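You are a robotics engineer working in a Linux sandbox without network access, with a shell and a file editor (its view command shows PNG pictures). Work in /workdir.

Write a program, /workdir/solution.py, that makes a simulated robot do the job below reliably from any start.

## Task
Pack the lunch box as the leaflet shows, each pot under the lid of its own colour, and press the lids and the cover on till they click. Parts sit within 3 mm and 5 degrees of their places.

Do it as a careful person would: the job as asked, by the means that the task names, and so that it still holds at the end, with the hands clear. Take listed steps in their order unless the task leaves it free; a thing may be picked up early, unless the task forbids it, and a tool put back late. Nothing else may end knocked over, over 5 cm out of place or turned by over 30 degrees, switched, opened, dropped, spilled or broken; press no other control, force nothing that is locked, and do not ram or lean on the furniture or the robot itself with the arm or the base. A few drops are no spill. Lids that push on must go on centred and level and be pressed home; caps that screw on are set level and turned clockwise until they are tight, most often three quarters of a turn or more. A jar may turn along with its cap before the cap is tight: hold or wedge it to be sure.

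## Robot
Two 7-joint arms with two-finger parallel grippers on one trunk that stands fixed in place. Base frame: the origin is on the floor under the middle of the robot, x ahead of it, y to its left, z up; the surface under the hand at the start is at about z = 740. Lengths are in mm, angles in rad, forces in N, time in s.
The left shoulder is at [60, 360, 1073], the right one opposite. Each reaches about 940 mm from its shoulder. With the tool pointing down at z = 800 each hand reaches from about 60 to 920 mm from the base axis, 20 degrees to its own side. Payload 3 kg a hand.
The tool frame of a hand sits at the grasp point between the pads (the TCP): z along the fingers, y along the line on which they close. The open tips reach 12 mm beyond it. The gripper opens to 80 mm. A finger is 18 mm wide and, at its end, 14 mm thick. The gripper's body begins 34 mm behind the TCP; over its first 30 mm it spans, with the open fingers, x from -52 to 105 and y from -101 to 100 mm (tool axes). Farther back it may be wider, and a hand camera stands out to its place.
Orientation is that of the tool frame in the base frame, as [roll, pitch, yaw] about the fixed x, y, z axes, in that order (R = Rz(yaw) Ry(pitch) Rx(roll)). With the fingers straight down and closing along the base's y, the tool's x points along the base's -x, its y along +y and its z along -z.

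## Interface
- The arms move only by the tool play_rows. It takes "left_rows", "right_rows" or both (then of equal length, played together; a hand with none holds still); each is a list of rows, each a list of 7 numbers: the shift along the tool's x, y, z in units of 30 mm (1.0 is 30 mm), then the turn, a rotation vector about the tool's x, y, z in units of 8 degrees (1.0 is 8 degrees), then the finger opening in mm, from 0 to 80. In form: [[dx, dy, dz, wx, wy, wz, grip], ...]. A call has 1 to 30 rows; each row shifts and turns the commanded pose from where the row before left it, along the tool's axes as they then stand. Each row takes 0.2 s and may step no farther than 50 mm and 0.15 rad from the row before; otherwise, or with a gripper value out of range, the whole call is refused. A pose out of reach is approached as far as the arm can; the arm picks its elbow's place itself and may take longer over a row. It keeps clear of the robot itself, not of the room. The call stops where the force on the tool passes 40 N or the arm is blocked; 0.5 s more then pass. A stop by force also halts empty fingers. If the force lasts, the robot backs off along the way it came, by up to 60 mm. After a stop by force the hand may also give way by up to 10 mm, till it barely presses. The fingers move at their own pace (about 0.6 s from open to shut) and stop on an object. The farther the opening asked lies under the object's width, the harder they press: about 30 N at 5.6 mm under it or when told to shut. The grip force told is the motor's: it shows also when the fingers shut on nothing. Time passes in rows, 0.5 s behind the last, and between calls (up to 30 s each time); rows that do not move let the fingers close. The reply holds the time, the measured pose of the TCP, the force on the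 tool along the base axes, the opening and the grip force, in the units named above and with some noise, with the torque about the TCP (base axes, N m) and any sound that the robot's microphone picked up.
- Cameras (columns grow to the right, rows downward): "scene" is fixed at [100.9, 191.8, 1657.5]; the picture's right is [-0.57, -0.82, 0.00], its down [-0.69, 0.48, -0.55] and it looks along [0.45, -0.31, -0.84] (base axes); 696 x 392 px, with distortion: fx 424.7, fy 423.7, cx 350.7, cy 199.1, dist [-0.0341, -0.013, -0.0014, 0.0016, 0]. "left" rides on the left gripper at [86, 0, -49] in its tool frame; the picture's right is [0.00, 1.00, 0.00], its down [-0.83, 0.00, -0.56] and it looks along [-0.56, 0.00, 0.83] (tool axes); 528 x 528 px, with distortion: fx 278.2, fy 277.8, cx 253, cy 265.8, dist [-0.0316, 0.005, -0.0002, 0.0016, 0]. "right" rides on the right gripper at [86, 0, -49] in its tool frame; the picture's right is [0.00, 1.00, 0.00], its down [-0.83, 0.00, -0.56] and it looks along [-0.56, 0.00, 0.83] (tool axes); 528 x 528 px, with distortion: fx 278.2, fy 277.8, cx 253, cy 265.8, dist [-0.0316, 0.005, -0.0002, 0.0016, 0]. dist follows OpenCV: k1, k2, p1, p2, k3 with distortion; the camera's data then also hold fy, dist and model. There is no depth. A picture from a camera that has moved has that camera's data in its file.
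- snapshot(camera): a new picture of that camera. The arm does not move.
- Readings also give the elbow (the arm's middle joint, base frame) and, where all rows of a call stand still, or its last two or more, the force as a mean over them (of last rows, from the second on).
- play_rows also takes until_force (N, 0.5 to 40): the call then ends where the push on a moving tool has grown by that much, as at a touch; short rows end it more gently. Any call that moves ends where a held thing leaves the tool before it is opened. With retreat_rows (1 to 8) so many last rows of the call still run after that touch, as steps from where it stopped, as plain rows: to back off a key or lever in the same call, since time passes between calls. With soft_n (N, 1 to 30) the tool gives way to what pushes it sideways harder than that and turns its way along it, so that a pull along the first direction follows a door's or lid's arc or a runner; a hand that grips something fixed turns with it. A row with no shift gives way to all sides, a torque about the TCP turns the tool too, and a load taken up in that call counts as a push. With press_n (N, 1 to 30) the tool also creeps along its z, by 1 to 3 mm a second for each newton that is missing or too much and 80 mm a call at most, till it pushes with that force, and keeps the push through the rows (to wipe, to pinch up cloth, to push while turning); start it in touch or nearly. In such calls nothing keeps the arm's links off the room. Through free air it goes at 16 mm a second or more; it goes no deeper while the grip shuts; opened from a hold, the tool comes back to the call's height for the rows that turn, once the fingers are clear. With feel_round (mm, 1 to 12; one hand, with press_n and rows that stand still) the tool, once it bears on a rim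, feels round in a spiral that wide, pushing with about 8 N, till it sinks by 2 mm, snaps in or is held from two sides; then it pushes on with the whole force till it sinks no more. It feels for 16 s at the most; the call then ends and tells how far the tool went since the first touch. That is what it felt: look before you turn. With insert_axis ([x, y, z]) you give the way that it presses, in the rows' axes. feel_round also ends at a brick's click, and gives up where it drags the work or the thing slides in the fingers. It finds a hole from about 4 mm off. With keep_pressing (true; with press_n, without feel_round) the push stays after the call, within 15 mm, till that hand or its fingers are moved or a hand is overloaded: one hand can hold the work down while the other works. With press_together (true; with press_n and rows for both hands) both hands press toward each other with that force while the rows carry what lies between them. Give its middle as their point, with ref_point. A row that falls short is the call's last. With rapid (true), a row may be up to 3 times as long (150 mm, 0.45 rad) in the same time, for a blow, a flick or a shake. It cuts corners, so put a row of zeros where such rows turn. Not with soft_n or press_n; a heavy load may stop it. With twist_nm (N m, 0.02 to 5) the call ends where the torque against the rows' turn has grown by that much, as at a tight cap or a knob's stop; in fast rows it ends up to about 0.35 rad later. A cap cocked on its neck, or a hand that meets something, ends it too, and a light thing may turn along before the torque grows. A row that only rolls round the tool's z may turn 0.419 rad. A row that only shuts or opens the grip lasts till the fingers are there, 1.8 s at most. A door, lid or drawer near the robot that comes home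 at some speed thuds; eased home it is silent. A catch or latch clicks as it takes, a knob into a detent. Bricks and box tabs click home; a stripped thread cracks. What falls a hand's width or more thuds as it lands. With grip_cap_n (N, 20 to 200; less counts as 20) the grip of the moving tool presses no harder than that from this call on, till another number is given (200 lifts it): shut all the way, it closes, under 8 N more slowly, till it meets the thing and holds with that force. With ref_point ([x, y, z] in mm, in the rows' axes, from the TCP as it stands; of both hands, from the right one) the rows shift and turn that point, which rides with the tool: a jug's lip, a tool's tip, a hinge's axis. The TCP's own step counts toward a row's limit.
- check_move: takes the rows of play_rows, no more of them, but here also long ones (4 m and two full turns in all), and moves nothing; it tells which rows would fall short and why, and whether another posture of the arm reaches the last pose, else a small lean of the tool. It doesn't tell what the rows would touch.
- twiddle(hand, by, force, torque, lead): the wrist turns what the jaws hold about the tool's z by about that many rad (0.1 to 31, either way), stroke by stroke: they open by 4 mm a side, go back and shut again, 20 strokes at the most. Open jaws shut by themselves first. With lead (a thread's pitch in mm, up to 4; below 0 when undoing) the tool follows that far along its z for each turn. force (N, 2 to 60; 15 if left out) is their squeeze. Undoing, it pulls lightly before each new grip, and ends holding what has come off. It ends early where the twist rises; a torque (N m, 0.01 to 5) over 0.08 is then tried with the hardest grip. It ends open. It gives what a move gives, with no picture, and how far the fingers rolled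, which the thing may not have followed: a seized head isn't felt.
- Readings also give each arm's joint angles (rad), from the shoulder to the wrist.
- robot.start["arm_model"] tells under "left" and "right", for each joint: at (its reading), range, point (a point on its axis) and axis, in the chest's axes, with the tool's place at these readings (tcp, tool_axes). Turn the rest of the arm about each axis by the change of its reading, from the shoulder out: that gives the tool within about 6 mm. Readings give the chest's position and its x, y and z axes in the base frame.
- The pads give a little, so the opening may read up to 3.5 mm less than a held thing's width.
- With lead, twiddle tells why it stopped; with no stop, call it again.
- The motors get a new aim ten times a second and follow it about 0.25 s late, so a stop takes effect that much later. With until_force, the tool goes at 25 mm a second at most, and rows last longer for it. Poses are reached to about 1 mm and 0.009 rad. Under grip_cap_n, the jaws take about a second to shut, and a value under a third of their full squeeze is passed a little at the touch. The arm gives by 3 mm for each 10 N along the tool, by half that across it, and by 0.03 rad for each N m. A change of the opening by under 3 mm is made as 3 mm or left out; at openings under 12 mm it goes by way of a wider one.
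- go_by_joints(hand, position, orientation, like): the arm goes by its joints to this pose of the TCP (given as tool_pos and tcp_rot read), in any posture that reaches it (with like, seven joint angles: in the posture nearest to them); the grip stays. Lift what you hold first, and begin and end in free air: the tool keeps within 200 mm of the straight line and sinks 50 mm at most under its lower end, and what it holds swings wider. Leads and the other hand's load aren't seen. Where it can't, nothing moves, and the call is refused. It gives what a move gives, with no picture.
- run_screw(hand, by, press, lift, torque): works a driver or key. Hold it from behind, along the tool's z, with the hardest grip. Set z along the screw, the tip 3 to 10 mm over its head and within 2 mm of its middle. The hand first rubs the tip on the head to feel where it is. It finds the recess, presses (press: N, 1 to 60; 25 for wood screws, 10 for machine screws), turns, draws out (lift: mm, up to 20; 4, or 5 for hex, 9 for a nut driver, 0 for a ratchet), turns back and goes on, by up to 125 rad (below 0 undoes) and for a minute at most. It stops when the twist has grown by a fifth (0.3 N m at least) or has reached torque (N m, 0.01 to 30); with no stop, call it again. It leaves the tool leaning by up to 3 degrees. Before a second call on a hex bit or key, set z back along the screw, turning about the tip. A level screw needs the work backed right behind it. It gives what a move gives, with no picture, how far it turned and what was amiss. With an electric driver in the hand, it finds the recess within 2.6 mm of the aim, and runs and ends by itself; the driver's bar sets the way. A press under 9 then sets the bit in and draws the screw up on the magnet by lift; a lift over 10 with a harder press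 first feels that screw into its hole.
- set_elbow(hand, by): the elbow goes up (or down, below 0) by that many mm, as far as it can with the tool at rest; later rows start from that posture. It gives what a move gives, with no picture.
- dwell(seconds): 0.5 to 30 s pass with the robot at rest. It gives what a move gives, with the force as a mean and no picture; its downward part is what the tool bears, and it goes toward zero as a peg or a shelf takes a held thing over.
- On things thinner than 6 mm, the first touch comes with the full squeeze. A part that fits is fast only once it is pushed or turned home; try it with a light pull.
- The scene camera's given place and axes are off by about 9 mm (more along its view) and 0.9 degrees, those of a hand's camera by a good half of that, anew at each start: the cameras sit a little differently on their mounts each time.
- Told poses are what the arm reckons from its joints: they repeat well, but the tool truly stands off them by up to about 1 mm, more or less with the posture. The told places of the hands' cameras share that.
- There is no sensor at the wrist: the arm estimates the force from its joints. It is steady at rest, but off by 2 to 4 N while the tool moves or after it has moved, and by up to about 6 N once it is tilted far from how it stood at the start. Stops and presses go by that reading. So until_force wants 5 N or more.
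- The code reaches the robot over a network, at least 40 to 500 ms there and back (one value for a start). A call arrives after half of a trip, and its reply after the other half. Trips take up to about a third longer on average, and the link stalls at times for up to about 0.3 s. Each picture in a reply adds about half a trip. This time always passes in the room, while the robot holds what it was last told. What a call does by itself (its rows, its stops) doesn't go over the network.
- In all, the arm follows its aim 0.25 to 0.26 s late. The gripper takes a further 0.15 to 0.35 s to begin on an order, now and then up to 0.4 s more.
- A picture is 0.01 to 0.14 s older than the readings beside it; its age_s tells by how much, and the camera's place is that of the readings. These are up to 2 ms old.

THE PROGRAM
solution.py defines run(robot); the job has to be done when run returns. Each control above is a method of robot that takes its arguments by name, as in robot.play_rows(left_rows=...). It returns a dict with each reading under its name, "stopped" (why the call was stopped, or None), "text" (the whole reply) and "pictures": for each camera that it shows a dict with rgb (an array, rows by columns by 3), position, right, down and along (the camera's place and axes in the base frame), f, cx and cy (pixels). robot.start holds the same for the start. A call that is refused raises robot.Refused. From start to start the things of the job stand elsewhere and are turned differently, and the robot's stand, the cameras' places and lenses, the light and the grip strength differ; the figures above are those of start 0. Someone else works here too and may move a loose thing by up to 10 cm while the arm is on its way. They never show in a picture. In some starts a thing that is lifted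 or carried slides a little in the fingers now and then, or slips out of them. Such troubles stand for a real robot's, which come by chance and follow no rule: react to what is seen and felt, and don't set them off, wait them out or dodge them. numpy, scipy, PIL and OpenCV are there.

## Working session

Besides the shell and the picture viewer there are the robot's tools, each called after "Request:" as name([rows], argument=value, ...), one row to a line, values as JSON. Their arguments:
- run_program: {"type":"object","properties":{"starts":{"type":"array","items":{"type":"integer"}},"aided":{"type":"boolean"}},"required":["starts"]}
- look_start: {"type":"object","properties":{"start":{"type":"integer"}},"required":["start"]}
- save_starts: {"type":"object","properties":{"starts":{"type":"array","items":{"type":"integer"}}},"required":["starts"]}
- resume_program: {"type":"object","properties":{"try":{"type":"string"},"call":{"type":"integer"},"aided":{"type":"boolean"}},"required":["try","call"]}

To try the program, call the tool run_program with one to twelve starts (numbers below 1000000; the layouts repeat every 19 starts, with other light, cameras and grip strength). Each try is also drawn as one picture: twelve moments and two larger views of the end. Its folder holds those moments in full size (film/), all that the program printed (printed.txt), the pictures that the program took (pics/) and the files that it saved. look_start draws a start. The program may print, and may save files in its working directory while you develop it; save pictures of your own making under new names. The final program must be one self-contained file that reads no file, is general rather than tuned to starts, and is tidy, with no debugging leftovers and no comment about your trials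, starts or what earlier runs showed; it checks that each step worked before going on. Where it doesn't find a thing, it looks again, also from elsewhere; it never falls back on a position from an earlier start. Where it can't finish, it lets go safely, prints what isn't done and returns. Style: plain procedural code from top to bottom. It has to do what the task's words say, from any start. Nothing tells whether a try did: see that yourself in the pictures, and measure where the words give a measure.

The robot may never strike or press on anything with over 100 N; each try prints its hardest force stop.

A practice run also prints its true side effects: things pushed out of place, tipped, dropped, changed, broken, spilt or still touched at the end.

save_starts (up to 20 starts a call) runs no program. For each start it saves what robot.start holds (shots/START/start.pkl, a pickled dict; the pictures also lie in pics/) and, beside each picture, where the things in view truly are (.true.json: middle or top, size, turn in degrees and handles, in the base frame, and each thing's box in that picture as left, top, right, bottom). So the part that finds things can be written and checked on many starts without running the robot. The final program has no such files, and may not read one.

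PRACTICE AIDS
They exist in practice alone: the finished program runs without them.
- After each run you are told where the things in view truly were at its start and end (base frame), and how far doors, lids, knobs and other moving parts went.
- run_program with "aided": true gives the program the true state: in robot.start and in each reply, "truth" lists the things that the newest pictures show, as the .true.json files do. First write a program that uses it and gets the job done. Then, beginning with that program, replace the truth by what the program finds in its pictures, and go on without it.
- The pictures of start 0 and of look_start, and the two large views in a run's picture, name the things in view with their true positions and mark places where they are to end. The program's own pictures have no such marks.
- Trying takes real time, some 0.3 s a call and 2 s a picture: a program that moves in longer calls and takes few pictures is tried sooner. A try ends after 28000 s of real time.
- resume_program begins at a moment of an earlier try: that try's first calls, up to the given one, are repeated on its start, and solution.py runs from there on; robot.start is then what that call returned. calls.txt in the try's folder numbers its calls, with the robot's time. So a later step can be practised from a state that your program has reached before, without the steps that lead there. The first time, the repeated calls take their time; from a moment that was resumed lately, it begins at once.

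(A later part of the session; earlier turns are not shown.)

```bash
cd /workdir && ls && wc -l src/* && cat mk.sh cfg.sh
```

```text
__pycache__
ba.py
cfg.sh
col.py
dev_survey.py
dev_tail.py
e1.py
exp.sh
exp_head.py
geo.py
ik.py
lib0.py
lint.py
m1.py
m2.py
m3.py
m4.py
m8.npy
mk.sh
ml.py
mont.py
off.py
pics
rep.sh
runs
sh.py
sh2.py
shots
solution.py
src
src_v1
src_v2
src_v3
src_v4
src_v5
start0
sum.sh
t1.py
t10.py
t11.py
t12.py
t13.py
t14.py
t15.py
t16.py
t17.py
t18.py
t19.py
t2.py
t20.py
t21.py
t22.py
t23.py
t24.py
t25.py
t26.py
t27.py
t28.py
t29.py
t3.py
t30.py
t31.py
t32.py
t33.py
t34.py
t35.py
t36.py
t37.py
t38.py
t39.py
t4.py
t40.py
t41.py
t42.py
t43.py
t44.py
t45.py
t46.py
t47.py
t5.py
t6.py
t7.py
t8.py
t9.py
tr.py
view
  237 src/1_head.py
  141 src/2_motion.py
  437 src/3_vision.py
  139 src/4_room.py
   98 src/5_looking.py
  184 src/6_planning.py
  385 src/7_handling.py
 1621 total
#!/bin/sh
cd /workdir
for f in src/[0-9]_*.py; do cat $f; printf '\n\n'; done | python3 -c "
import sys,re
s=re.sub(r'\n{4,}','\n\n\n',sys.stdin.read()).rstrip()+'\n'; sys.stdout.write(s)" > solution.py
[ "$1" = final ] || cat ${1:-dev_tail.py} >> solution.py
python3 -m py_compile solution.py
#!/bin/sh
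# ./cfg.sh "python lines"
cd /workdir; (cat dev_tail.py; echo "$1") > /tmp/tail.py; ./mk.sh /tmp/tail.py
```

```bash
cd /workdir && cat src/1_head.py src/2_*.py
```

```text
"""Pack the lunch box as its leaflet shows: dividers, pots, lids, ice pack, spoon, cover.

Lengths are in mm and angles in degrees.  A pose is a 4 x 4 matrix in the base frame.  A thing's own frame
sits in the middle of its underside, with x along its length.
"""
from contextlib import suppress
from functools import lru_cache
from itertools import product
from types import SimpleNamespace

import cv2
import numpy as np
from scipy.optimize import least_squares
from scipy.spatial import ConvexHull
from scipy.spatial.transform import Rotation

TABLE = 740.0
HANDS = ("right", "left")
OTHER = {"right": "left", "left": "right"}
SHOULDER = {"right": np.array([60.0, -360.0, 1073.0]), "left": np.array([60.0, 360.0, 1073.0])}
WRIST_TURN = {"right": (-108.0, 198.0), "left": (-198.0, 108.0)}   # hand's yaw against the arm's bearing
PARKED = {"right": (380.0, -600.0), "left": (380.0, 560.0)}
HIGH = 1020.0                                                       # above everything on the table
TIP, PALM = 12.0, -34.0                                             # along the tool, from the grasp point
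UP = np.array([0.0, 0.0, 1.0])
COLOURS = ("red", "yellow", "green", "blue")

W = SimpleNamespace()                                               # all that is known about robot and table


class Trouble(Exception):
    """A step that cannot be carried through."""


class Slipped(Exception):
    """The held thing has left the fingers."""


# ---------------------------------------------------------------- poses and solids

def frame(x=0.0, y=0.0, z=0.0, yaw=0.0, pitch=0.0, roll=0.0):
    T = np.eye(4)
    T[:3, :3] = Rotation.from_euler("xyz", [roll, pitch, yaw], degrees=True).as_matrix()
    T[:3, 3] = x, y, z
    return T


def hand_pose(x, y, z, yaw, lean=0.0):
    """Fingers down; the camera looks along the yaw, and a positive lean makes it look more steeply down."""
    return frame(x, y, z, yaw) @ frame(pitch=180.0 + lean)


def shifted(T, dx=0.0, dy=0.0, dz=0.0):
    return frame(dx, dy, dz) @ T


def at_height(T, z):
    return shifted(T, dz=z - T[2, 3])


def apply(T, points):
    return np.asarray(points, float) @ T[:3, :3].T + T[:3, 3]


def inverse(T):
    return np.linalg.inv(T)


def wrap(angle, period=360.0):
    return (angle + period / 2) % period - period / 2


def heading(T):
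    return np.degrees(np.arctan2(-T[0, 1], T[1, 1]))


def tilt(T):
    """How far a thing is from upright."""
    return np.degrees(np.arccos(np.clip(T[2, 2], -1, 1)))


def slant(T):
    """How far a tool is from pointing straight down."""
    return 180 - tilt(T)


def swung(T, axis, towards):
    """The pose, turned about its origin the shortest way till an axis points in a direction."""
    normal = np.cross(axis, towards)
    angle = np.arctan2(np.linalg.norm(normal), axis @ towards)
    turn = np.eye(4)
    turn[:3, :3] = Rotation.from_rotvec(normal / (np.linalg.norm(normal) + 1e-12) * angle).as_matrix()
    return frame(*T[:3, 3]) @ turn @ frame(*-T[:3, 3]) @ T


def plumb(T):
    return swung(T, T[:3, 2], -UP)


def gap(A, B):
    return np.linalg.norm(A[:2, 3] - B[:2, 3])


def solid(points):
    points = np.asarray(points, float)
    return SimpleNamespace(points=points, faces=np.unique(ConvexHull(points).equations.round(6), axis=0))


def block(xs, ys, zs):
    return solid([(x, y, z) for x in xs for y in ys for z in zs])


def rounded(length, width, radius, levels, x=0.0):
    """A block with round corners; levels are pairs of a height and of how far the side is set in there."""
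    points = []
    for z, inset in levels:
        for k, (sx, sy) in enumerate(((1, 1), (-1, 1), (-1, -1), (1, -1))):
            for a in np.radians(np.linspace(0, 90, 4) + 90 * k):
                r = max(radius - inset, 0.1)
                points.append((x + sx * (length / 2 - inset - r) + r * np.cos(a),
                               sy * (width / 2 - inset - r) + r * np.sin(a), z))
    return solid(points)


def turned(levels, x=0.0, oval=1.0):
    """A round body; levels are pairs of a height and a radius."""
    angles = np.radians(np.arange(0, 360, 9))
    return solid([(x + oval * r * np.cos(a), r * np.sin(a), z) for z, r in levels for a in angles])


# ---------------------------------------------------------------- the kit and the leaflet's plan

def part(colour, outline, size, seat=None, hold=None, way_in=None, rest=0.0, period=180.0, body=None, marks=()):
    """outline: the solids of that colour; seat: the place in the box; rest: how high above the table it waits;
    period: the turn after which it looks the same (0 for round things); marks: what tells its way up."""
    body = body or outline
    return SimpleNamespace(colour=colour, outline=outline, body=body, size=size, seat=seat, hold=hold,
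                           way_in=way_in, rest=rest, period=period, marks=marks,
                           corners=np.concatenate([shape.points for shape in body]))


def pinch(width, tips, slack, x=0.0):
    """The width between the pads, the height of their tips on the thing and how much they open to let it go."""
    return SimpleNamespace(width=width, tips=tips, slack=slack, x=x)


def fitting(entry, stop, short, room):
    """Heights in the box of a thing's underside: where it may first touch and where it is let go.
    short: how far above that it still counts as in; room: its play to the sides."""
    return SimpleNamespace(entry=entry, stop=stop, short=short, room=room)


def slot(z):
    """Lines across a divider's slot, each with the direction in which it faces."""
    return [(np.linspace((-9, 0, z + dz), (9, 0, z + dz), 24), (0, side, 0)) for dz in (-3, 0, 3) for side in (-1, 1)]


def hollow(z):
    """Lines across the edges of the ice pack's hollow."""
    return [(np.linspace((x, 0, z), (x, y, z), 24), (0, 0, 1)) for x in (-30, 0, 30) for y in (-20, 20)]


def spokes(inner, outer, z, facing, x=0.0, oval=1.0):
    """Lines across the food in a pot, or across the inner edge of a lid or of the spoon's bowl."""
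    lines = [apply(frame(yaw=turn), np.linspace((inner, 0, z), (outer, 0, z), 24)) for turn in range(15, 360, 30)]
    return [(line * (oval, 1, 1) + (x, 0, 0), (0, 0, facing)) for line in lines]


FLOOR, RIM, FLANGE, CROSS, PARTITION, POCKET = 4.0, 26.0, 17.5, -26.4, 38.9, 65.4
CELLS = {"red": (-59.4, 31.0), "yellow": (6.6, 31.0), "green": (-59.4, -31.0), "blue": (6.6, -31.0)}
HANDLE = rounded(70, 14, 2.5, [(41, 0), (55.2, 0), (57, 1.8)])
KIT = {
    "box": part("teal", [block((-97, 97), (-66.5, 66.5), (15.5, FLANGE)),
                         rounded(187, 126, 5, [(2, 2), (4, 0), (24.8, 0), (RIM, 1.2)])], (194, 133, RIM), period=360.0,
                body=[block((-93.5, 93.5), (60, 63), (0, RIM)), block((-93.5, 93.5), (-63, -60), (0, RIM)),
                      block((90.5, 93.5), (-63, 63), (0, RIM)), block((-93.5, -90.5), (-63, 63), (0, RIM)),
                      block((37.6, 40.2), (-63, 63), (0, RIM)), block((-92, 92), (-62, 62), (0, FLOOR - 1))]),
    "rack": part("wood", [block((-72, 72), (-34, 34), (0, 12))], (144, 68, 12)),
    "white divider": part("white", [block((-63.5, 63.5), (-2, 2), (0, 32))], (127, 4, 32), frame(CROSS, 0, FLOOR),
                          pinch(4, 18, 10), fitting(RIM, FLOOR, 12, 0.8), rest=4.0, marks=slot(25)),
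    "orange divider": part("orange", [block((-59.5, 59.5), (-2, 2), (0, 32))], (119, 4, 32), frame(CROSS, 0, FLOOR, 90),
                           pinch(4, 18, 10, x=15), fitting(36, FLOOR, 12, 0.8), rest=4.0, marks=slot(7)),
}
for _colour in COLOURS:
    KIT[_colour + " pot"] = part(_colour, [turned([(0, 23.3), (1.3, 24.5), (40, 24.5), (42, 23.0)])], (49, 49, 42),
                                 frame(*CELLS[_colour], FLOOR), pinch(49, 33.5, 6), fitting(36, FLOOR, 12, 1.5),
                                 period=0.0, marks=spokes(-15, 15, 41, 1))
for _colour in COLOURS:
    KIT[_colour + " lid"] = part(_colour, [turned([(0, 27.8), (11, 27.8), (12, 26.9)])], (55.5, 55.5, 12),
                                 frame(*CELLS[_colour], FLOOR + 33), pinch(55.5, 2, 5), fitting(46, 40, 2.5, 1.2),
                                 period=0.0, marks=spokes(17, 25.5, 0, -1))
KIT["ice pack"] = part("ice", [rounded(116.4, 47.4, 4, [(0, 4), (1.2, 1.2), (4, 0), (30, 0), (32.8, 1.2), (34, 4)])],
                       (116, 47, 34), frame(POCKET, 0, FLOOR, 90), pinch(47, 27, 3), fitting(RIM, 11, 6, 1.2),
                       marks=hollow(34))
KIT["spoon"] = part("white", [rounded(66, 12, 2, [(0, 1.2), (1.2, 0), (10.8, 0), (12, 1.2)], x=-16.5),
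                              turned([(2.5, 8), (5, 11.5), (10, 14.5)], x=31.5, oval=1.3)], (100, 29, 12),
                    frame(POCKET, -0.5, FLOOR + 29, 90), pinch(12, 6.5, 6, x=-3), fitting(38, 32.5, 4, 1.2),
                    period=360.0, marks=spokes(9, 14.5, 10, 1, x=31.5, oval=1.3))
KIT["cover"] = part("teal", [HANDLE], (194, 133, 57), frame(0, 0, FLANGE), pinch(14, 44, 14),
                    fitting(RIM, 21, 2.5, 1.0), body=[HANDLE, block((-97, 97), (-66.5, 66.5), (0, 41))])
STEPS = [name for name, thing in KIT.items() if thing.hold]


def kind_of(name):
    return name.split()[-1]


def middle(name, T):
    """The middle of the coloured part of a thing."""
    points = np.concatenate([shape.points for shape in KIT[name].outline])
    return apply(T, (points.min(0) + points.max(0)) / 2)


def within(name, T, points):
    """Which of some points lie inside a thing at a pose."""
    points = apply(inverse(T), points)
    return np.any([(points @ shape.faces[:, :3].T + shape.faces[:, 3]).max(1) < 0.3 for shape in KIT[name].body], 0)


@lru_cache(None)
def filling(name):
    """Points that fill a thing."""
    ends = zip(KIT[name].corners.min(0) + 1, KIT[name].corners.max(0) - 1)
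    grid = np.array(list(product(*(np.linspace(low, high, int((high - low) / 6) + 2) for low, high in ends))))
    return grid[within(name, np.eye(4), grid)]


def lowest(name, T):
    return apply(T, KIT[name].corners)[:, 2].min()


def highest(name, T):
    return apply(T, KIT[name].corners)[:, 2].max()


def on_table(name, T):
    return shifted(T, dz=TABLE - lowest(name, T))
# ---------------------------------------------------------------- moving the arms

def measured(hand):
    """The tool's pose as last read, in the frame that the hand camera's places are told in."""
    T = np.eye(4)
    T[:3, :3] = Rotation.from_euler("xyz", W.reply[hand + "_tcp_rot"]).as_matrix()
    T[:3, 3] = W.reply[hand + "_tool_pos"] - W.reading_offset[hand]
    return T


def opening(hand):
    return W.reply[hand + "_gripper_width"]


def stretch(hand, T):
    """How far the wrist is from the shoulder with the tool at this pose; the arm is straight at 719."""
    flange = T[:3, 3] - 207 * T[:3, 2] - SHOULDER[hand]
    outward = flange - T[:3, 2] * (flange @ T[:3, 2])
    return np.linalg.norm(flange - 88 * outward / np.linalg.norm(outward))


def bearing(hand, T):
    x, y = T[:2, 3] - SHOULDER[hand][:2]
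    return np.degrees(np.arctan2(y, x))


def wrist_turn(hand, T):
    mean = np.mean(WRIST_TURN[hand])
    return mean + wrap(heading(T) - bearing(hand, T) - mean)


def in_reach(hand, T, longest=707.0):
    low, high = WRIST_TURN[hand]
    return 230 < stretch(hand, T) < longest and low + slant(T) / 3 < wrist_turn(hand, T) < high - slant(T) / 3


def drawn_in(hand, T, longest=698.0):
    """The pose, moved towards the shoulder as far as it takes to be within reach."""
    inward = SHOULDER[hand][:2] - T[:2, 3]
    while stretch(hand, T) > longest:
        T = shifted(T, *(inward / np.linalg.norm(inward)))
    return T


def between(hand, A, B, step=30.0):
    """Poses from A to B along a straight line; the hand turns the way round that its wrist allows."""
    yaw = wrist_turn(hand, plumb(B)) + bearing(hand, B) - wrist_turn(hand, plumb(A)) - bearing(hand, A)
    lean = Rotation.from_matrix((frame(yaw=yaw) @ A)[:3, :3].T @ B[:3, :3]).as_rotvec()
    turn = abs(np.radians(yaw)) + np.linalg.norm(lean)
    count = max(1, int(np.ceil(max(np.linalg.norm(B[:3, 3] - A[:3, 3]) / step, turn / 0.14))))
    longest = max(700.0, stretch(hand, A), stretch(hand, B)) + 2
    poses = []
    for t in np.arange(1, count + 1) / count:
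        T = frame(yaw=t * yaw) @ A
        T[:3, :3] = T[:3, :3] @ Rotation.from_rotvec(t * lean).as_matrix()
        T[:3, 3] = (1 - t) * A[:3, 3] + t * B[:3, 3]
        poses.append(drawn_in(hand, T, longest))
    return poses


def note_release():
    """Note that the held thing is out of the hand, and where it was last."""
    W.things[W.held.name], W.held = measured(W.held.hand) @ W.held.pose, None


def play(hand, poses, **options):
    """Lead the hand through the poses; tells whether it got through without a stop."""
    for first in range(0, len(poses), 30):
        rows = []
        for T in poses[first:first + 30]:
            step = inverse(W.aim[hand]) @ T
            turn = np.degrees(Rotation.from_matrix(step[:3, :3]).as_rotvec())
            rows.append([float(v) for v in (*(step[:3, 3] / 30), *(turn / 8), W.grip[hand])])
            W.aim[hand] = T
        W.reply = W.robot.play_rows(**{hand + "_rows": rows}, **options)
        W.snapped |= "snap" in W.reply["text"] or "click" in W.reply["text"]
        stopped = W.reply["stopped"] or np.linalg.norm(measured(hand)[:3, 3] - W.aim[hand][:3, 3]) > 12
        if stopped:
            W.aim[hand] = measured(hand)
        if W.held and (opening(W.held.hand) < W.held.width - 3.5 or "left the tool" in str(W.reply["stopped"])):
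            note_release()
            raise Slipped
        if stopped:
            return False
    return True


def move(hand, *targets, step=30.0, **options):
    poses = [W.aim[hand]]
    for T in targets:
        poses += between(hand, poses[-1], T, step)
    return play(hand, poses[1:] + poses[-1:], **options)


def lower(hand, z, force=7.0, step=3.0, along=UP):
    """Sink to a height, or till something bears the hand; tells whether it got there."""
    drop = measured(hand)[2, 3] - z
    drops = np.linspace(0, drop, max(1, int(np.ceil(drop / step))) + 1)[1:]
    return play(hand, [shifted(W.aim[hand], *-along * dz) for dz in drops], until_force=force)


def rise(hand, by, step=8.0):
    return move(hand, shifted(W.aim[hand], dz=by), step=step)


def line_up(hand, goal, tolerance, point=np.eye(4), above=10.0):
    """Come down to a pose so that a point of the tool is off by no more than a tolerance; False at a touch.

    The joints stop a little off their aims each time, so the tool bobs up and down till it stops well.
    """
    aim, wanted = goal, goal @ point
    if not move(hand, shifted(aim, dz=above), step=8, until_force=8):
        return False
    for _ in range(10):
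        if not play(hand, [shifted(aim, dz=dz) for dz in (4, 2, 0, 0)], until_force=8):
            return False
        reached = measured(hand) @ point
        shift, turn = wanted[:2, 3] - reached[:2, 3], wrap(heading(wanted) - heading(reached))
        if np.linalg.norm(shift) < tolerance and abs(turn) < 0.8 * tolerance:
            break
        aim = frame(*(wanted[:2, 3] + 0.6 * shift), 0, 0.6 * turn) @ frame(*-wanted[:2, 3]) @ aim
    return True


def set_grip(hand, width):
    W.grip[hand] = float(np.clip(width, 0, 80))
    play(hand, [W.aim[hand]] * 3)


def park(hand):
    home = hand_pose(*PARKED[hand], HIGH, 0)
    if gap(W.aim[hand], home) > 20:
        move(hand, drawn_in(hand, at_height(W.aim[hand], HIGH)), home)


def take_turn(hand):
    """One arm works at a time; the other one waits out of the way."""
    W.hand = hand
    park(OTHER[hand])
```

```bash
cd /workdir && cat src/3_vision.py
```

```text
# ---------------------------------------------------------------- pictures

NOMINAL_MOUNT = frame(86.0, 0.0, -48.7, 90, 0, -34.2)                # the hand camera in the tool frame


def snapshot(hand):
    view = make_view(hand, W.robot.snapshot(camera=hand)["pictures"][hand], opening(hand))
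    W.reading_offset[hand] += 0.5 * (measured(hand)[:3, 3] - view.tool[:3, 3])
    return view


def make_view(hand, picture, width):
    told = np.eye(4)
    u, _, v = np.linalg.svd(np.column_stack([picture["right"], picture["down"], picture["along"]]))
    told[:3, :3], told[:3, 3] = u @ v, picture["position"]
    lens = np.array([[picture["f"], 0, picture["cx"]], [0, picture.get("fy", picture["f"]), picture["cy"]], [0, 0, 1]])
    return SimpleNamespace(hand=hand, told=told, lens=lens, dist=np.array(picture.get("dist", [0.0] * 5), float),
                           rgb=picture["rgb"], tool=told @ inverse(NOMINAL_MOUNT), opening=width)


def camera(view, mount=None):
    return view.told @ (W.mount[view.hand] if mount is None else mount)


def project(view, points, mount=None):
    """Pixels of points; those that are not ahead of the camera land far outside the picture."""
    q = apply(inverse(camera(view, mount)), points)
    ahead = np.maximum(q[..., 2], 0.6 * np.hypot(q[..., 0], q[..., 1]) + 1e-6)
    x, y = q[..., 0] / ahead, q[..., 1] / ahead
    k1, k2, p1, p2, k3 = view.dist
    r = x * x + y * y
    g = 1 + r * (k1 + r * (k2 + r * k3))
    return np.stack([view.lens[0, 0] * (x * g + 2 * p1 * x * y + p2 * (r + 2 * x * x)) + view.lens[0, 2],
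                     view.lens[1, 1] * (y * g + p1 * (r + 2 * y * y) + 2 * p2 * x * y) + view.lens[1, 2]], -1)


def on_plane(view, pixels, z):
    flat = cv2.undistortPoints(np.array(pixels, float).reshape(-1, 1, 2), view.lens, view.dist)[:, 0]
    eye = camera(view)
    rays = np.column_stack([flat, np.ones(len(flat))]) @ eye[:3, :3].T
    return eye[:3, 3] + rays * ((z - eye[2, 3]) / np.minimum(rays[:, 2], -0.05))[:, None]


def square(size):
    return np.ones((size, size), np.uint8)


def band(x, low, high, soft):
    return np.clip(np.minimum(x - low, high - x) / soft + 0.5, 0, 1)


HUES = {"teal": (155, 31, 20, 0.1), "ice": (194, 18, 12, 0.12), "blue": (232, 26, 8, 0.22),   # hue, its spread and
        "green": (102, 32, 16, 0.4), "red": (0, 17, 8, 0.4), "yellow": (46, 13, 4, 0.63),     # blur, least saturation
        "orange": (20, 10, 4, 0.66)}


def likeness(view, rgb, colour):
    """How well pixels match a colour, from 0 to 1: one answer for each way in which that colour may show."""
    balanced = rgb.astype(np.float32) * W.balance[view.hand] / 255
    h, s, v = np.moveaxis(cv2.cvtColor(balanced, cv2.COLOR_RGB2HSV), -1, 0)
    pale = band(s, -1, 0.32, 0.1)
    if colour in ("white", "table"):
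        wood = band(h, 24, 46, 2) * band(s, 0.36, 0.66, 0.02)
        mat = band(h, 60, 94, 6) * band(s, 0.17, 0.36, 0.04)
        return [pale * (1 - mat) * band(v, 0.4, 9, 0.1) if colour == "white" else np.maximum(wood, mat) * (v > 0.15)]
    usual, spread, soft, faint = HUES[colour]
    hue = band(wrap(h - usual), -spread, spread, soft)
    if colour == "yellow":                                           # in glare it pales, but towards lemon
        s = s + 0.012 * (h - 44)
    pure = hue * band(s, faint, 9, 0.1)
    if colour in ("yellow", "orange"):
        return [match * band(v, 0.14, 9, 0.06) for match in (pure, hue * band(s, faint - 0.12, 9, 0.1))]
    return [pure, np.maximum(hue, pale)] if colour in ("ice", "blue") else [pure]   # the wood's glow turns blue grey


def white_balance(views):
    """Gains that give the table's wood its usual hue."""
    pixels = np.concatenate([view.rgb[:330:4, ::4].reshape(-1, 3) for view in views]).astype(np.float32)
    h, s, _ = cv2.cvtColor(pixels[None] / 255, cv2.COLOR_RGB2HSV)[0].T
    wood = pixels[(h > 20) & (h < 50) & (s > 0.28) & (s < 0.65)]
    return np.array([1.225, 1.0, 0.662], np.float32) / np.median(wood / wood[:, 1:2], axis=0)


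def sample(image, pixels):
    pixels = pixels.astype(np.float32)
    return cv2.remap(image, pixels[..., 0], pixels[..., 1], cv2.INTER_LINEAR)


def in_picture(view, pixels):
    rows, columns = view.rgb.shape[:2]
    return (pixels > 5).all(-1) & (pixels[..., 0] < columns - 6) & (pixels[..., 1] < rows - 50)


# ---------------------------------------------------------------- fitting the outlines of things

def fingers(width, margin=1.5):
    """The fingers as solids in the tool frame."""
    solids = []
    for side in (1, -1):
        sections = ((TIP + margin, 0, 14), (-6, 0, 14), (-36, 0, 28))
        for pair in (sections[:2], sections[1:]):
            solids.append(solid([(x * (10 + margin), side * (width / 2 + y), z) for z, inner, outer in pair
                                 for x in (-1, 1) for y in (inner - margin, outer + margin)]))
    return solids


def crosses(eye, points, T, shape, far):
    """Whether the sight line to each point meets a convex solid before the share `far` of its length."""
    back = inverse(T)
    eye = apply(back, eye)
    start = shape.faces[:, :3] @ eye + shape.faces[:, 3]
    slope = (apply(back, points) - eye) @ shape.faces[:, :3].T
    t = -start / np.where(abs(slope) < 1e-9, 1e-9, slope)
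    enter = np.where(slope < 0, t, 0).max(1)
    return enter < np.minimum(np.where(slope >= 0, t, np.inf).min(1), far)


def hidden(view, points, ignore=()):
    """Whether points lie behind the fingers or behind other things."""
    eye = camera(view)[:3, 3]
    screens = [(view.tool, shape) for shape in fingers(view.opening)]
    for name, T in W.things.items():
        if name not in ignore:
            screens += [(T, shape) for shape in KIT[name].body]
    if W.held and W.held.hand == view.hand and W.held.name not in ignore:
        screens += [(view.tool @ W.held.pose, shape) for shape in KIT[W.held.name].body]
    return np.any([crosses(eye, points, T, shape, 0.99) for T, shape in screens], axis=0)


def visible_outline(view, name, T, spacing=3.0):
    """Points on the visible outline of a thing, in its own frame, and the way the outline runs there."""
    eye = camera(view)
    shapes = KIT[name].outline
    alike = [(W.things[other], shape) for other in W.packed for shape in KIT[other].outline
             if other != name and KIT[other].colour == KIT[name].colour]
    points, runs = [np.zeros((0, 3))], [np.zeros((0, 3))]
    for shape in shapes:
        q = apply(inverse(eye) @ T, shape.points)
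        if q[:, 2].min() < 10:
            continue
        flat = view.lens[0, 0] * q[:, :2] / q[:, 2:]
        a = cv2.convexHull(flat.astype(np.float32), returnPoints=False)[:, 0]
        b = np.roll(a, -1)
        ends = np.concatenate([[0], np.cumsum(np.linalg.norm(flat[b] - flat[a], axis=1))])
        along = np.arange(spacing / 2, min(ends[-1], 6000), spacing)
        k = np.searchsorted(ends, along) - 1
        t = (along - ends[k]) / (ends[k + 1] - ends[k])
        t = t * q[a[k], 2] / (t * q[a[k], 2] + (1 - t) * q[b[k], 2])
        side = shape.points[b[k]] - shape.points[a[k]]
        p = shape.points[a[k]] + side * t[:, None]
        keep = in_picture(view, project(view, apply(T, p)))
        if name in W.packed and name.endswith("pot"):                # its foot is lost in the dark of the box
            keep &= p[:, 2] > 30
        if KIT[name].rest and tilt(T) < 5:                           # and so is a divider's, there or in the rack
            keep &= apply(T, p)[:, 2] > TABLE + 16
        for pose, other in [(T, other) for other in shapes if other is not shape] + alike:
            keep &= ~crosses(eye[:3, 3], apply(T, p), pose, other, np.inf)
        points.append(p[keep])
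        runs.append((side / np.linalg.norm(side, axis=1)[:, None])[keep])
    points, runs = np.concatenate(points), np.concatenate(runs)
    keep = ~hidden(view, apply(T, points), ignore=(name, name.replace("lid", "pot")))
    return points[keep], runs[keep]


def find_edges(view, name, T, reach):
    """Search across the expected outline for the place where the thing's colour ends."""
    points, runs = visible_outline(view, name, T)
    edges = SimpleNamespace(view=view, expected=len(points), points=points, pixels=np.zeros((0, 2)),
                            normals=np.zeros((0, 2)))
    if not len(points):
        return edges
    pixels = project(view, apply(T, points))
    tangents = project(view, apply(T, points + 0.01 * runs)) - pixels
    tangents /= np.linalg.norm(tangents, axis=1)[:, None] + 1e-12
    normals = np.column_stack([tangents[:, 1], -tangents[:, 0]])
    offsets = np.arange(-reach - 4, reach + 4.1, 0.5)
    image = view.rgb.astype(np.float32)
    profile = np.mean([sample(image, (pixels + k * tangents)[:, None] + normals[:, None] * offsets[:, None])
                       for k in (-1, 0, 1)], axis=0)
    drop = np.max([np.maximum(match[:, :-10], match[:, 3:-7]) - np.minimum(match[:, 10:], match[:, 7:-3])
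                   for match in likeness(view, profile, KIT[name].colour)], axis=0)
    drop = np.pad(drop, ((0, 0), (5, 5)))
    slope = np.pad(np.linalg.norm(profile[:, 2:] - profile[:, :-2], axis=2), ((0, 0), (1, 1)))
    peak = (slope >= np.roll(slope, 1, 1)) & (slope > np.roll(slope, -1, 1)) & (abs(offsets) <= reach)
    merit = peak * (drop > 0.4) * (slope > 5) * drop * np.sqrt(slope) * np.exp(-0.5 * (offsets / reach) ** 2)
    found = merit.max(1) > 0
    best = merit.argmax(1)[found]
    before, top, after = (slope[found][np.arange(len(best)), best + k] for k in (-1, 0, 1))
    offset = offsets[best] + 0.25 * (before - after) / np.minimum(before - 2 * top + after, -1e-6)
    edges.points, edges.normals = points[found], normals[found]
    edges.pixels = pixels[found] + normals[found] * offset[:, None]
    return edges


def misfit(edges, T, mount=None):
    return ((project(edges.view, apply(T, edges.points), mount) - edges.pixels) * edges.normals).sum(1)


def support(views, name, T, tolerance=1.5):
    """The share of the expected outline that the pictures show, and the number of points expected."""
    shown = expected = 0
    for view in views:
        limit = tolerance * max(1.0, 140 / np.linalg.norm(middle(name, T) - camera(view)[:3, 3]))
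        edges = find_edges(view, name, T, limit + 1)
        shown, expected = shown + (abs(misfit(edges, T)) < limit).sum(), expected + edges.expected
    return shown / max(expected, 1), expected


def belief(views, name, T):
    """How well the pictures bear out a pose; a few points count for less than many, and an occupied place for none."""
    points = apply(T, filling(name))
    if any(within(other, pose, points).mean() > 0.4 for other, pose in W.things.items()
           if other != name and other not in W.packed):
        return 0.0
    share, expected = support(views, name, T, 2.0)
    return share * expected / (expected + 60)


SLIDING, FLOATING = ("x", "y", "yaw"), ("x", "y", "z", "yaw", "pitch", "roll")


def fit(views, name, T, reaches=(12, 6, 3, 2), free=SLIDING, about=None):
    """Move a pose, in the ways that are free, till the thing's outline lies on the edges in the pictures."""
    free = [way for way in free if way != "yaw" or KIT[name].period or tilt(T) > 5]
    for reach in reaches:
        found = [find_edges(view, name, T, reach) for view in views]
        pivot = frame(*middle(name, T)) if about is None else about
        if sum(len(edges.points) for edges in found) < 12:
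            break

        def moved(x):
            return pivot @ frame(**dict(zip(free, x))) @ inverse(pivot) @ T

        def errors(x):
            pose = moved(x)
            return np.concatenate([misfit(edges, pose) + x[-1] for edges in found] + [0.1 * x[:-1], 4 * x[-1:]])

        T = moved(least_squares(errors, np.zeros(len(free) + 1), loss="cauchy", f_scale=reach / 4, xtol=1e-3,
                                ftol=1e-4).x)
    return T


# ---------------------------------------------------------------- finding things

def paint(image, spots, value):
    cv2.fillConvexPoly(image, cv2.convexHull(np.round(spots).astype(np.int32)), float(value))


def patches(view, name):
    """The borders of the patches of a thing's colour, with and without other things that are alike or pale."""
    known, borders = np.zeros(view.rgb.shape[:2], np.uint8), {}
    for other, T in W.things.items():
        if other != name and (KIT[other].colour == KIT[name].colour or other in ("cover", "ice pack")):
            paint(known, project(view, apply(T, KIT[other].corners)), 1)
    for match in likeness(view, view.rgb, KIT[name].colour):
        for mask in (match > 0.5, (match > 0.5) & (cv2.dilate(known, square(5)) == 0)):
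            mask = cv2.morphologyEx(mask.astype(np.uint8), cv2.MORPH_CLOSE, square(5))
            for border in cv2.findContours(mask, cv2.RETR_LIST, cv2.CHAIN_APPROX_SIMPLE)[0]:
                if cv2.arcLength(border, True) > 50:
                    borders[tuple(np.array(cv2.boundingRect(border)) // 3)] = border[:, 0].astype(float)
    return list(borders.values())


def footprint(view, border, level):
    """The middle, length, width and turn of a patch that lies at some height."""
    (x, y), (a, b), yaw = cv2.minAreaRect(on_plane(view, border, level)[:, :2].astype(np.float32))
    return (x, y, a, b, yaw) if a > b else (x, y, b, a, yaw + 90)


def extent(name):
    return np.ptp(np.concatenate([shape.points for shape in KIT[name].outline]), axis=0)


def guesses(view, name):
    """Rough upright poses from the patches that have about the thing's size."""
    (length, width, height), z = extent(name), TABLE + KIT[name].rest
    for border in patches(view, name):
        x, y, a, b, yaw = footprint(view, border, middle(name, frame(z=z))[2])
        if 0.7 * length < a < 1.15 * length + 1.5 * height and 0.6 * width < b < 1.15 * width + 1.5 * height:
            for flip in ((0, 180) if name == "spoon" else (0,)):
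                yield frame(x, y, z, yaw + flip)


def detect(views, name):
    """The pose of a thing upright on the table that the pictures bear out best, or None."""
    found, period = [], KIT[name].period or 1
    for view in views:
        for T in guesses(view, name):
            if not any(gap(T, old) < 5 and abs(wrap(heading(T) - heading(old), period)) < 5 for old in found):
                T = fit([view], name, T, (12, 6, 3))
                if support([view], name, T)[0] > 0.45:
                    found.append(fit(views, name, T, (5, 3)))
    best = max(found, key=lambda T: belief(views, name, T), default=None)
    return best if found and belief(views, name, best) > 0.36 else None


# ---------------------------------------------------------------- finding things that have fallen

COMPASS = np.array([(np.cos(a), np.sin(a)) for a in np.radians(range(0, 360, 30))]).T


def sightings(views, name):
    """Sets of patches, one to a picture, whose sight lines meet, each with the point where they do."""
    size, found = np.linalg.norm(extent(name)), {}
    borders = [[border for border in patches(view, name)
                if 0.4 * size < footprint(view, border, TABLE + 25)[2] < 1.5 * size] for view in views]
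    showing = [(view, seen, np.array([(border.min(0) + border.max(0)) / 2 for border in seen]))
               for view, seen in zip(views, borders) if seen]
    for view, _, pixels in showing:
        for pixel in pixels:
            line = np.concatenate([on_plane(view, pixel, TABLE + z) for z in range(0, 100, 4)])
            misses = [np.linalg.norm(project(other, line)[:, None] - others, axis=2) for other, _, others in showing]
            k = np.argmin(sum(np.minimum(miss.min(1), 25) for miss in misses))
            picks = tuple((i, miss[k].argmin()) for i, miss in enumerate(misses) if miss[k].min() < 25)
            if len(picks) > 1:
                found[picks] = line[k], [(showing[i][0], showing[i][1][j]) for i, j in picks]
    return sorted(found.values(), key=lambda sighting: -len(sighting[1]))[:10]


def fallen_guesses(views, name):
    """Rough poses, any way up, in which the thing would fill its patches."""
    points, centred = np.concatenate([shape.points for shape in KIT[name].outline]), frame(*-middle(name, np.eye(4)))
    for point, patch_set in sightings(views, name):
        def errors(x, turn):
            placed = apply(frame(*(point + x[:3]), *x[3:]) @ turn, points)
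            return np.concatenate([(project(view, placed) @ COMPASS).max(0) - (border @ COMPASS).max(0)
                                   for view, border in patch_set] + [0.02 * x])

        found = []
        for roll in {"cover": (0,), "spoon": (0, 90, 180, -90)}.get(name, (0, 45, 90, -45)):
            turn = min((frame(yaw=yaw, roll=roll) @ centred for yaw in range(0, 360, 15)),
                       key=lambda turn: abs(errors(np.zeros(6), turn)).sum())
            x = least_squares(errors, np.zeros(6), args=(turn,), loss="soft_l1", max_nfev=25).x
            found.append((abs(errors(x, turn)).mean(), frame(*(point + x[:3]), *x[3:]) @ turn))
        least, kept = min(error for error, _ in found), []
        for error, T in found:
            if error < 2 * least + 1 and all(np.linalg.norm((T - old)[:3, 2]) > 0.2 for old in kept):
                kept.append(T)
        yield from kept


def settled(views, name, T):
    """The pose made square where it nearly is, and laid on the table where it nearly lies on it."""
    axis = max((sign * T[:3, k] for k in range(3) for sign in (1, -1)), key=lambda axis: axis[2])
    if axis[2] > np.cos(np.radians(4)):
        level = swung(T, axis, UP)
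        T = shifted(level, *(middle(name, T) - middle(name, level)))
    return fit(views, name, on_table(name, T), (4, 2)) if lowest(name, T) < TABLE + 2.5 else T


def locate(views, name, hints=()):
    """The pose of a thing that may lie anyhow, or None; standing as usual has the benefit of the doubt."""
    fitted = [fit(views, name, T, (10, 5, 3, 2), FLOATING) for T in (*hints, *fallen_guesses(views, name))]
    rated = [(belief(views, name, T), T) for T in fitted if TABLE - 8 < lowest(name, T) < TABLE + 80]
    rating, best = max(rated, key=lambda entry: entry[0], default=(0.0, None))
    upright = detect(views, name)
    if upright is not None and belief(views, name, upright) > rating - 0.08:
        return upright
    return settled(views, name, best) if rating > 0.36 else None


def mark_contrasts(views, name, T):
    """How much the colour brightens along each of a thing's marks that a picture would show."""
    contrasts = []
    for view in views:
        image = cv2.GaussianBlur(view.rgb.astype(np.float32), (3, 3), 0)
        for line, facing in KIT[name].marks:
            points = apply(T, line)
            sight, pixels = camera(view)[:3, 3] - points[0], project(view, points)
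            if (T[:3, :3] @ facing @ sight > 0.22 * np.linalg.norm(sight) and in_picture(view, pixels).all()
                    and not hidden(view, points, ignore=(name,)).any()):
                shades = sample(image, pixels[None])[0]
                gain = (shades - np.minimum.accumulate(shades)).max(0)
                contrasts.append(np.linalg.norm(gain) / (np.linalg.norm(shades.max(0)) + 15))
    return np.array(contrasts)


def right_way_up(views, name, T):
    """Of the two poses with the same outline, the one whose marks the pictures show."""
    poses = sorted((T, T @ frame(z=2 * middle(name, np.eye(4))[2], roll=180)), key=tilt)
    return max(poses, key=lambda pose: (np.minimum(mark_contrasts(views, name, pose), 0.25) - 0.11).sum())


# ---------------------------------------------------------------- calibrating the hand cameras

def find_box(views):
    """The box as the best single picture shows it; a free height takes up the camera's error."""
    poses = [(view, fit([view], "box", T, (14, 8, 4, 2), FLOATING)) for view in views for T in guesses(view, "box")]
    rating, T = max(((belief([view], "box", T), T) for view, T in poses), key=lambda entry: entry[0], default=(0, None))
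    return frame(*T[:2, 3], TABLE, heading(T)) if rating > 0.45 else None


def box_way_round(views, T):
    """Of the two ways the box may lie, the one that has its partition where the pictures show it."""
    def contrast(pose):
        total = 0.0
        for view in views:
            lines = np.array([[(PARTITION + dx, y, RIM) for y in range(-50, 51, 5)] for dx in (-3.5, 0, 3.5)])
            pixels = project(view, apply(pose, lines))
            if in_picture(view, pixels).all():
                before, top, after = np.median(sample(view.rgb, pixels)[..., 1], axis=1)
                total += abs(top - before) + abs(top - after)
        return total
    return max((T, T @ frame(yaw=180)), key=contrast)


def fit_mount(hand, found, T, scale, turning):
    """Fit the camera's seat on the hand, its shift alone or its turn too, together with the box's pose."""
    def changed(x):
        return W.mount[hand] @ frame(*x[:3], *(turning * x[3:6])), T @ frame(x[6], x[7], turning * x[8], x[9])

    def errors(x):
        mount, pose = changed(x)
        return np.concatenate([misfit(edges, pose, mount) + x[10] for edges in found]
                              + [0.1 * x[:3], x[3:6], 4 * x[8:9], 4 * x[10:]])

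    x = least_squares(errors, np.zeros(11), loss="soft_l1", f_scale=scale, xtol=1e-4, ftol=1e-5).x
    W.mount[hand], pose = changed(x)
    return pose


def calibrate(hand, far, close, box):
    """Calibrate a hand camera on the box; tells whether the close views agree.

    The last word on the camera's place goes to the views with the fingers straight down, as they are at work.
    """
    W.mount[hand] = np.eye(4)
    loose = [find_edges(view, "box", fit([view], "box", box, (26, 14, 6), FLOATING), 4) for view in close]
    box = fit_mount(hand, loose, box, 2.0, turning=True)
    for reach in (8, 4, 2, 2):
        box = fit_mount(hand, [find_edges(view, "box", box, reach) for view in far + close], box, reach / 6, True)
    box = at_height(box, TABLE)
    for reach in (3, 2):
        found = [find_edges(view, "box", box, reach) for view in close if slant(view.tool) < 5]
        box = fit_mount(hand, found, box, reach / 6, turning=False)
    W.things["box"] = box
    return all(support([view], "box", box, 2.5)[0] > 0.6 for view in close)
```

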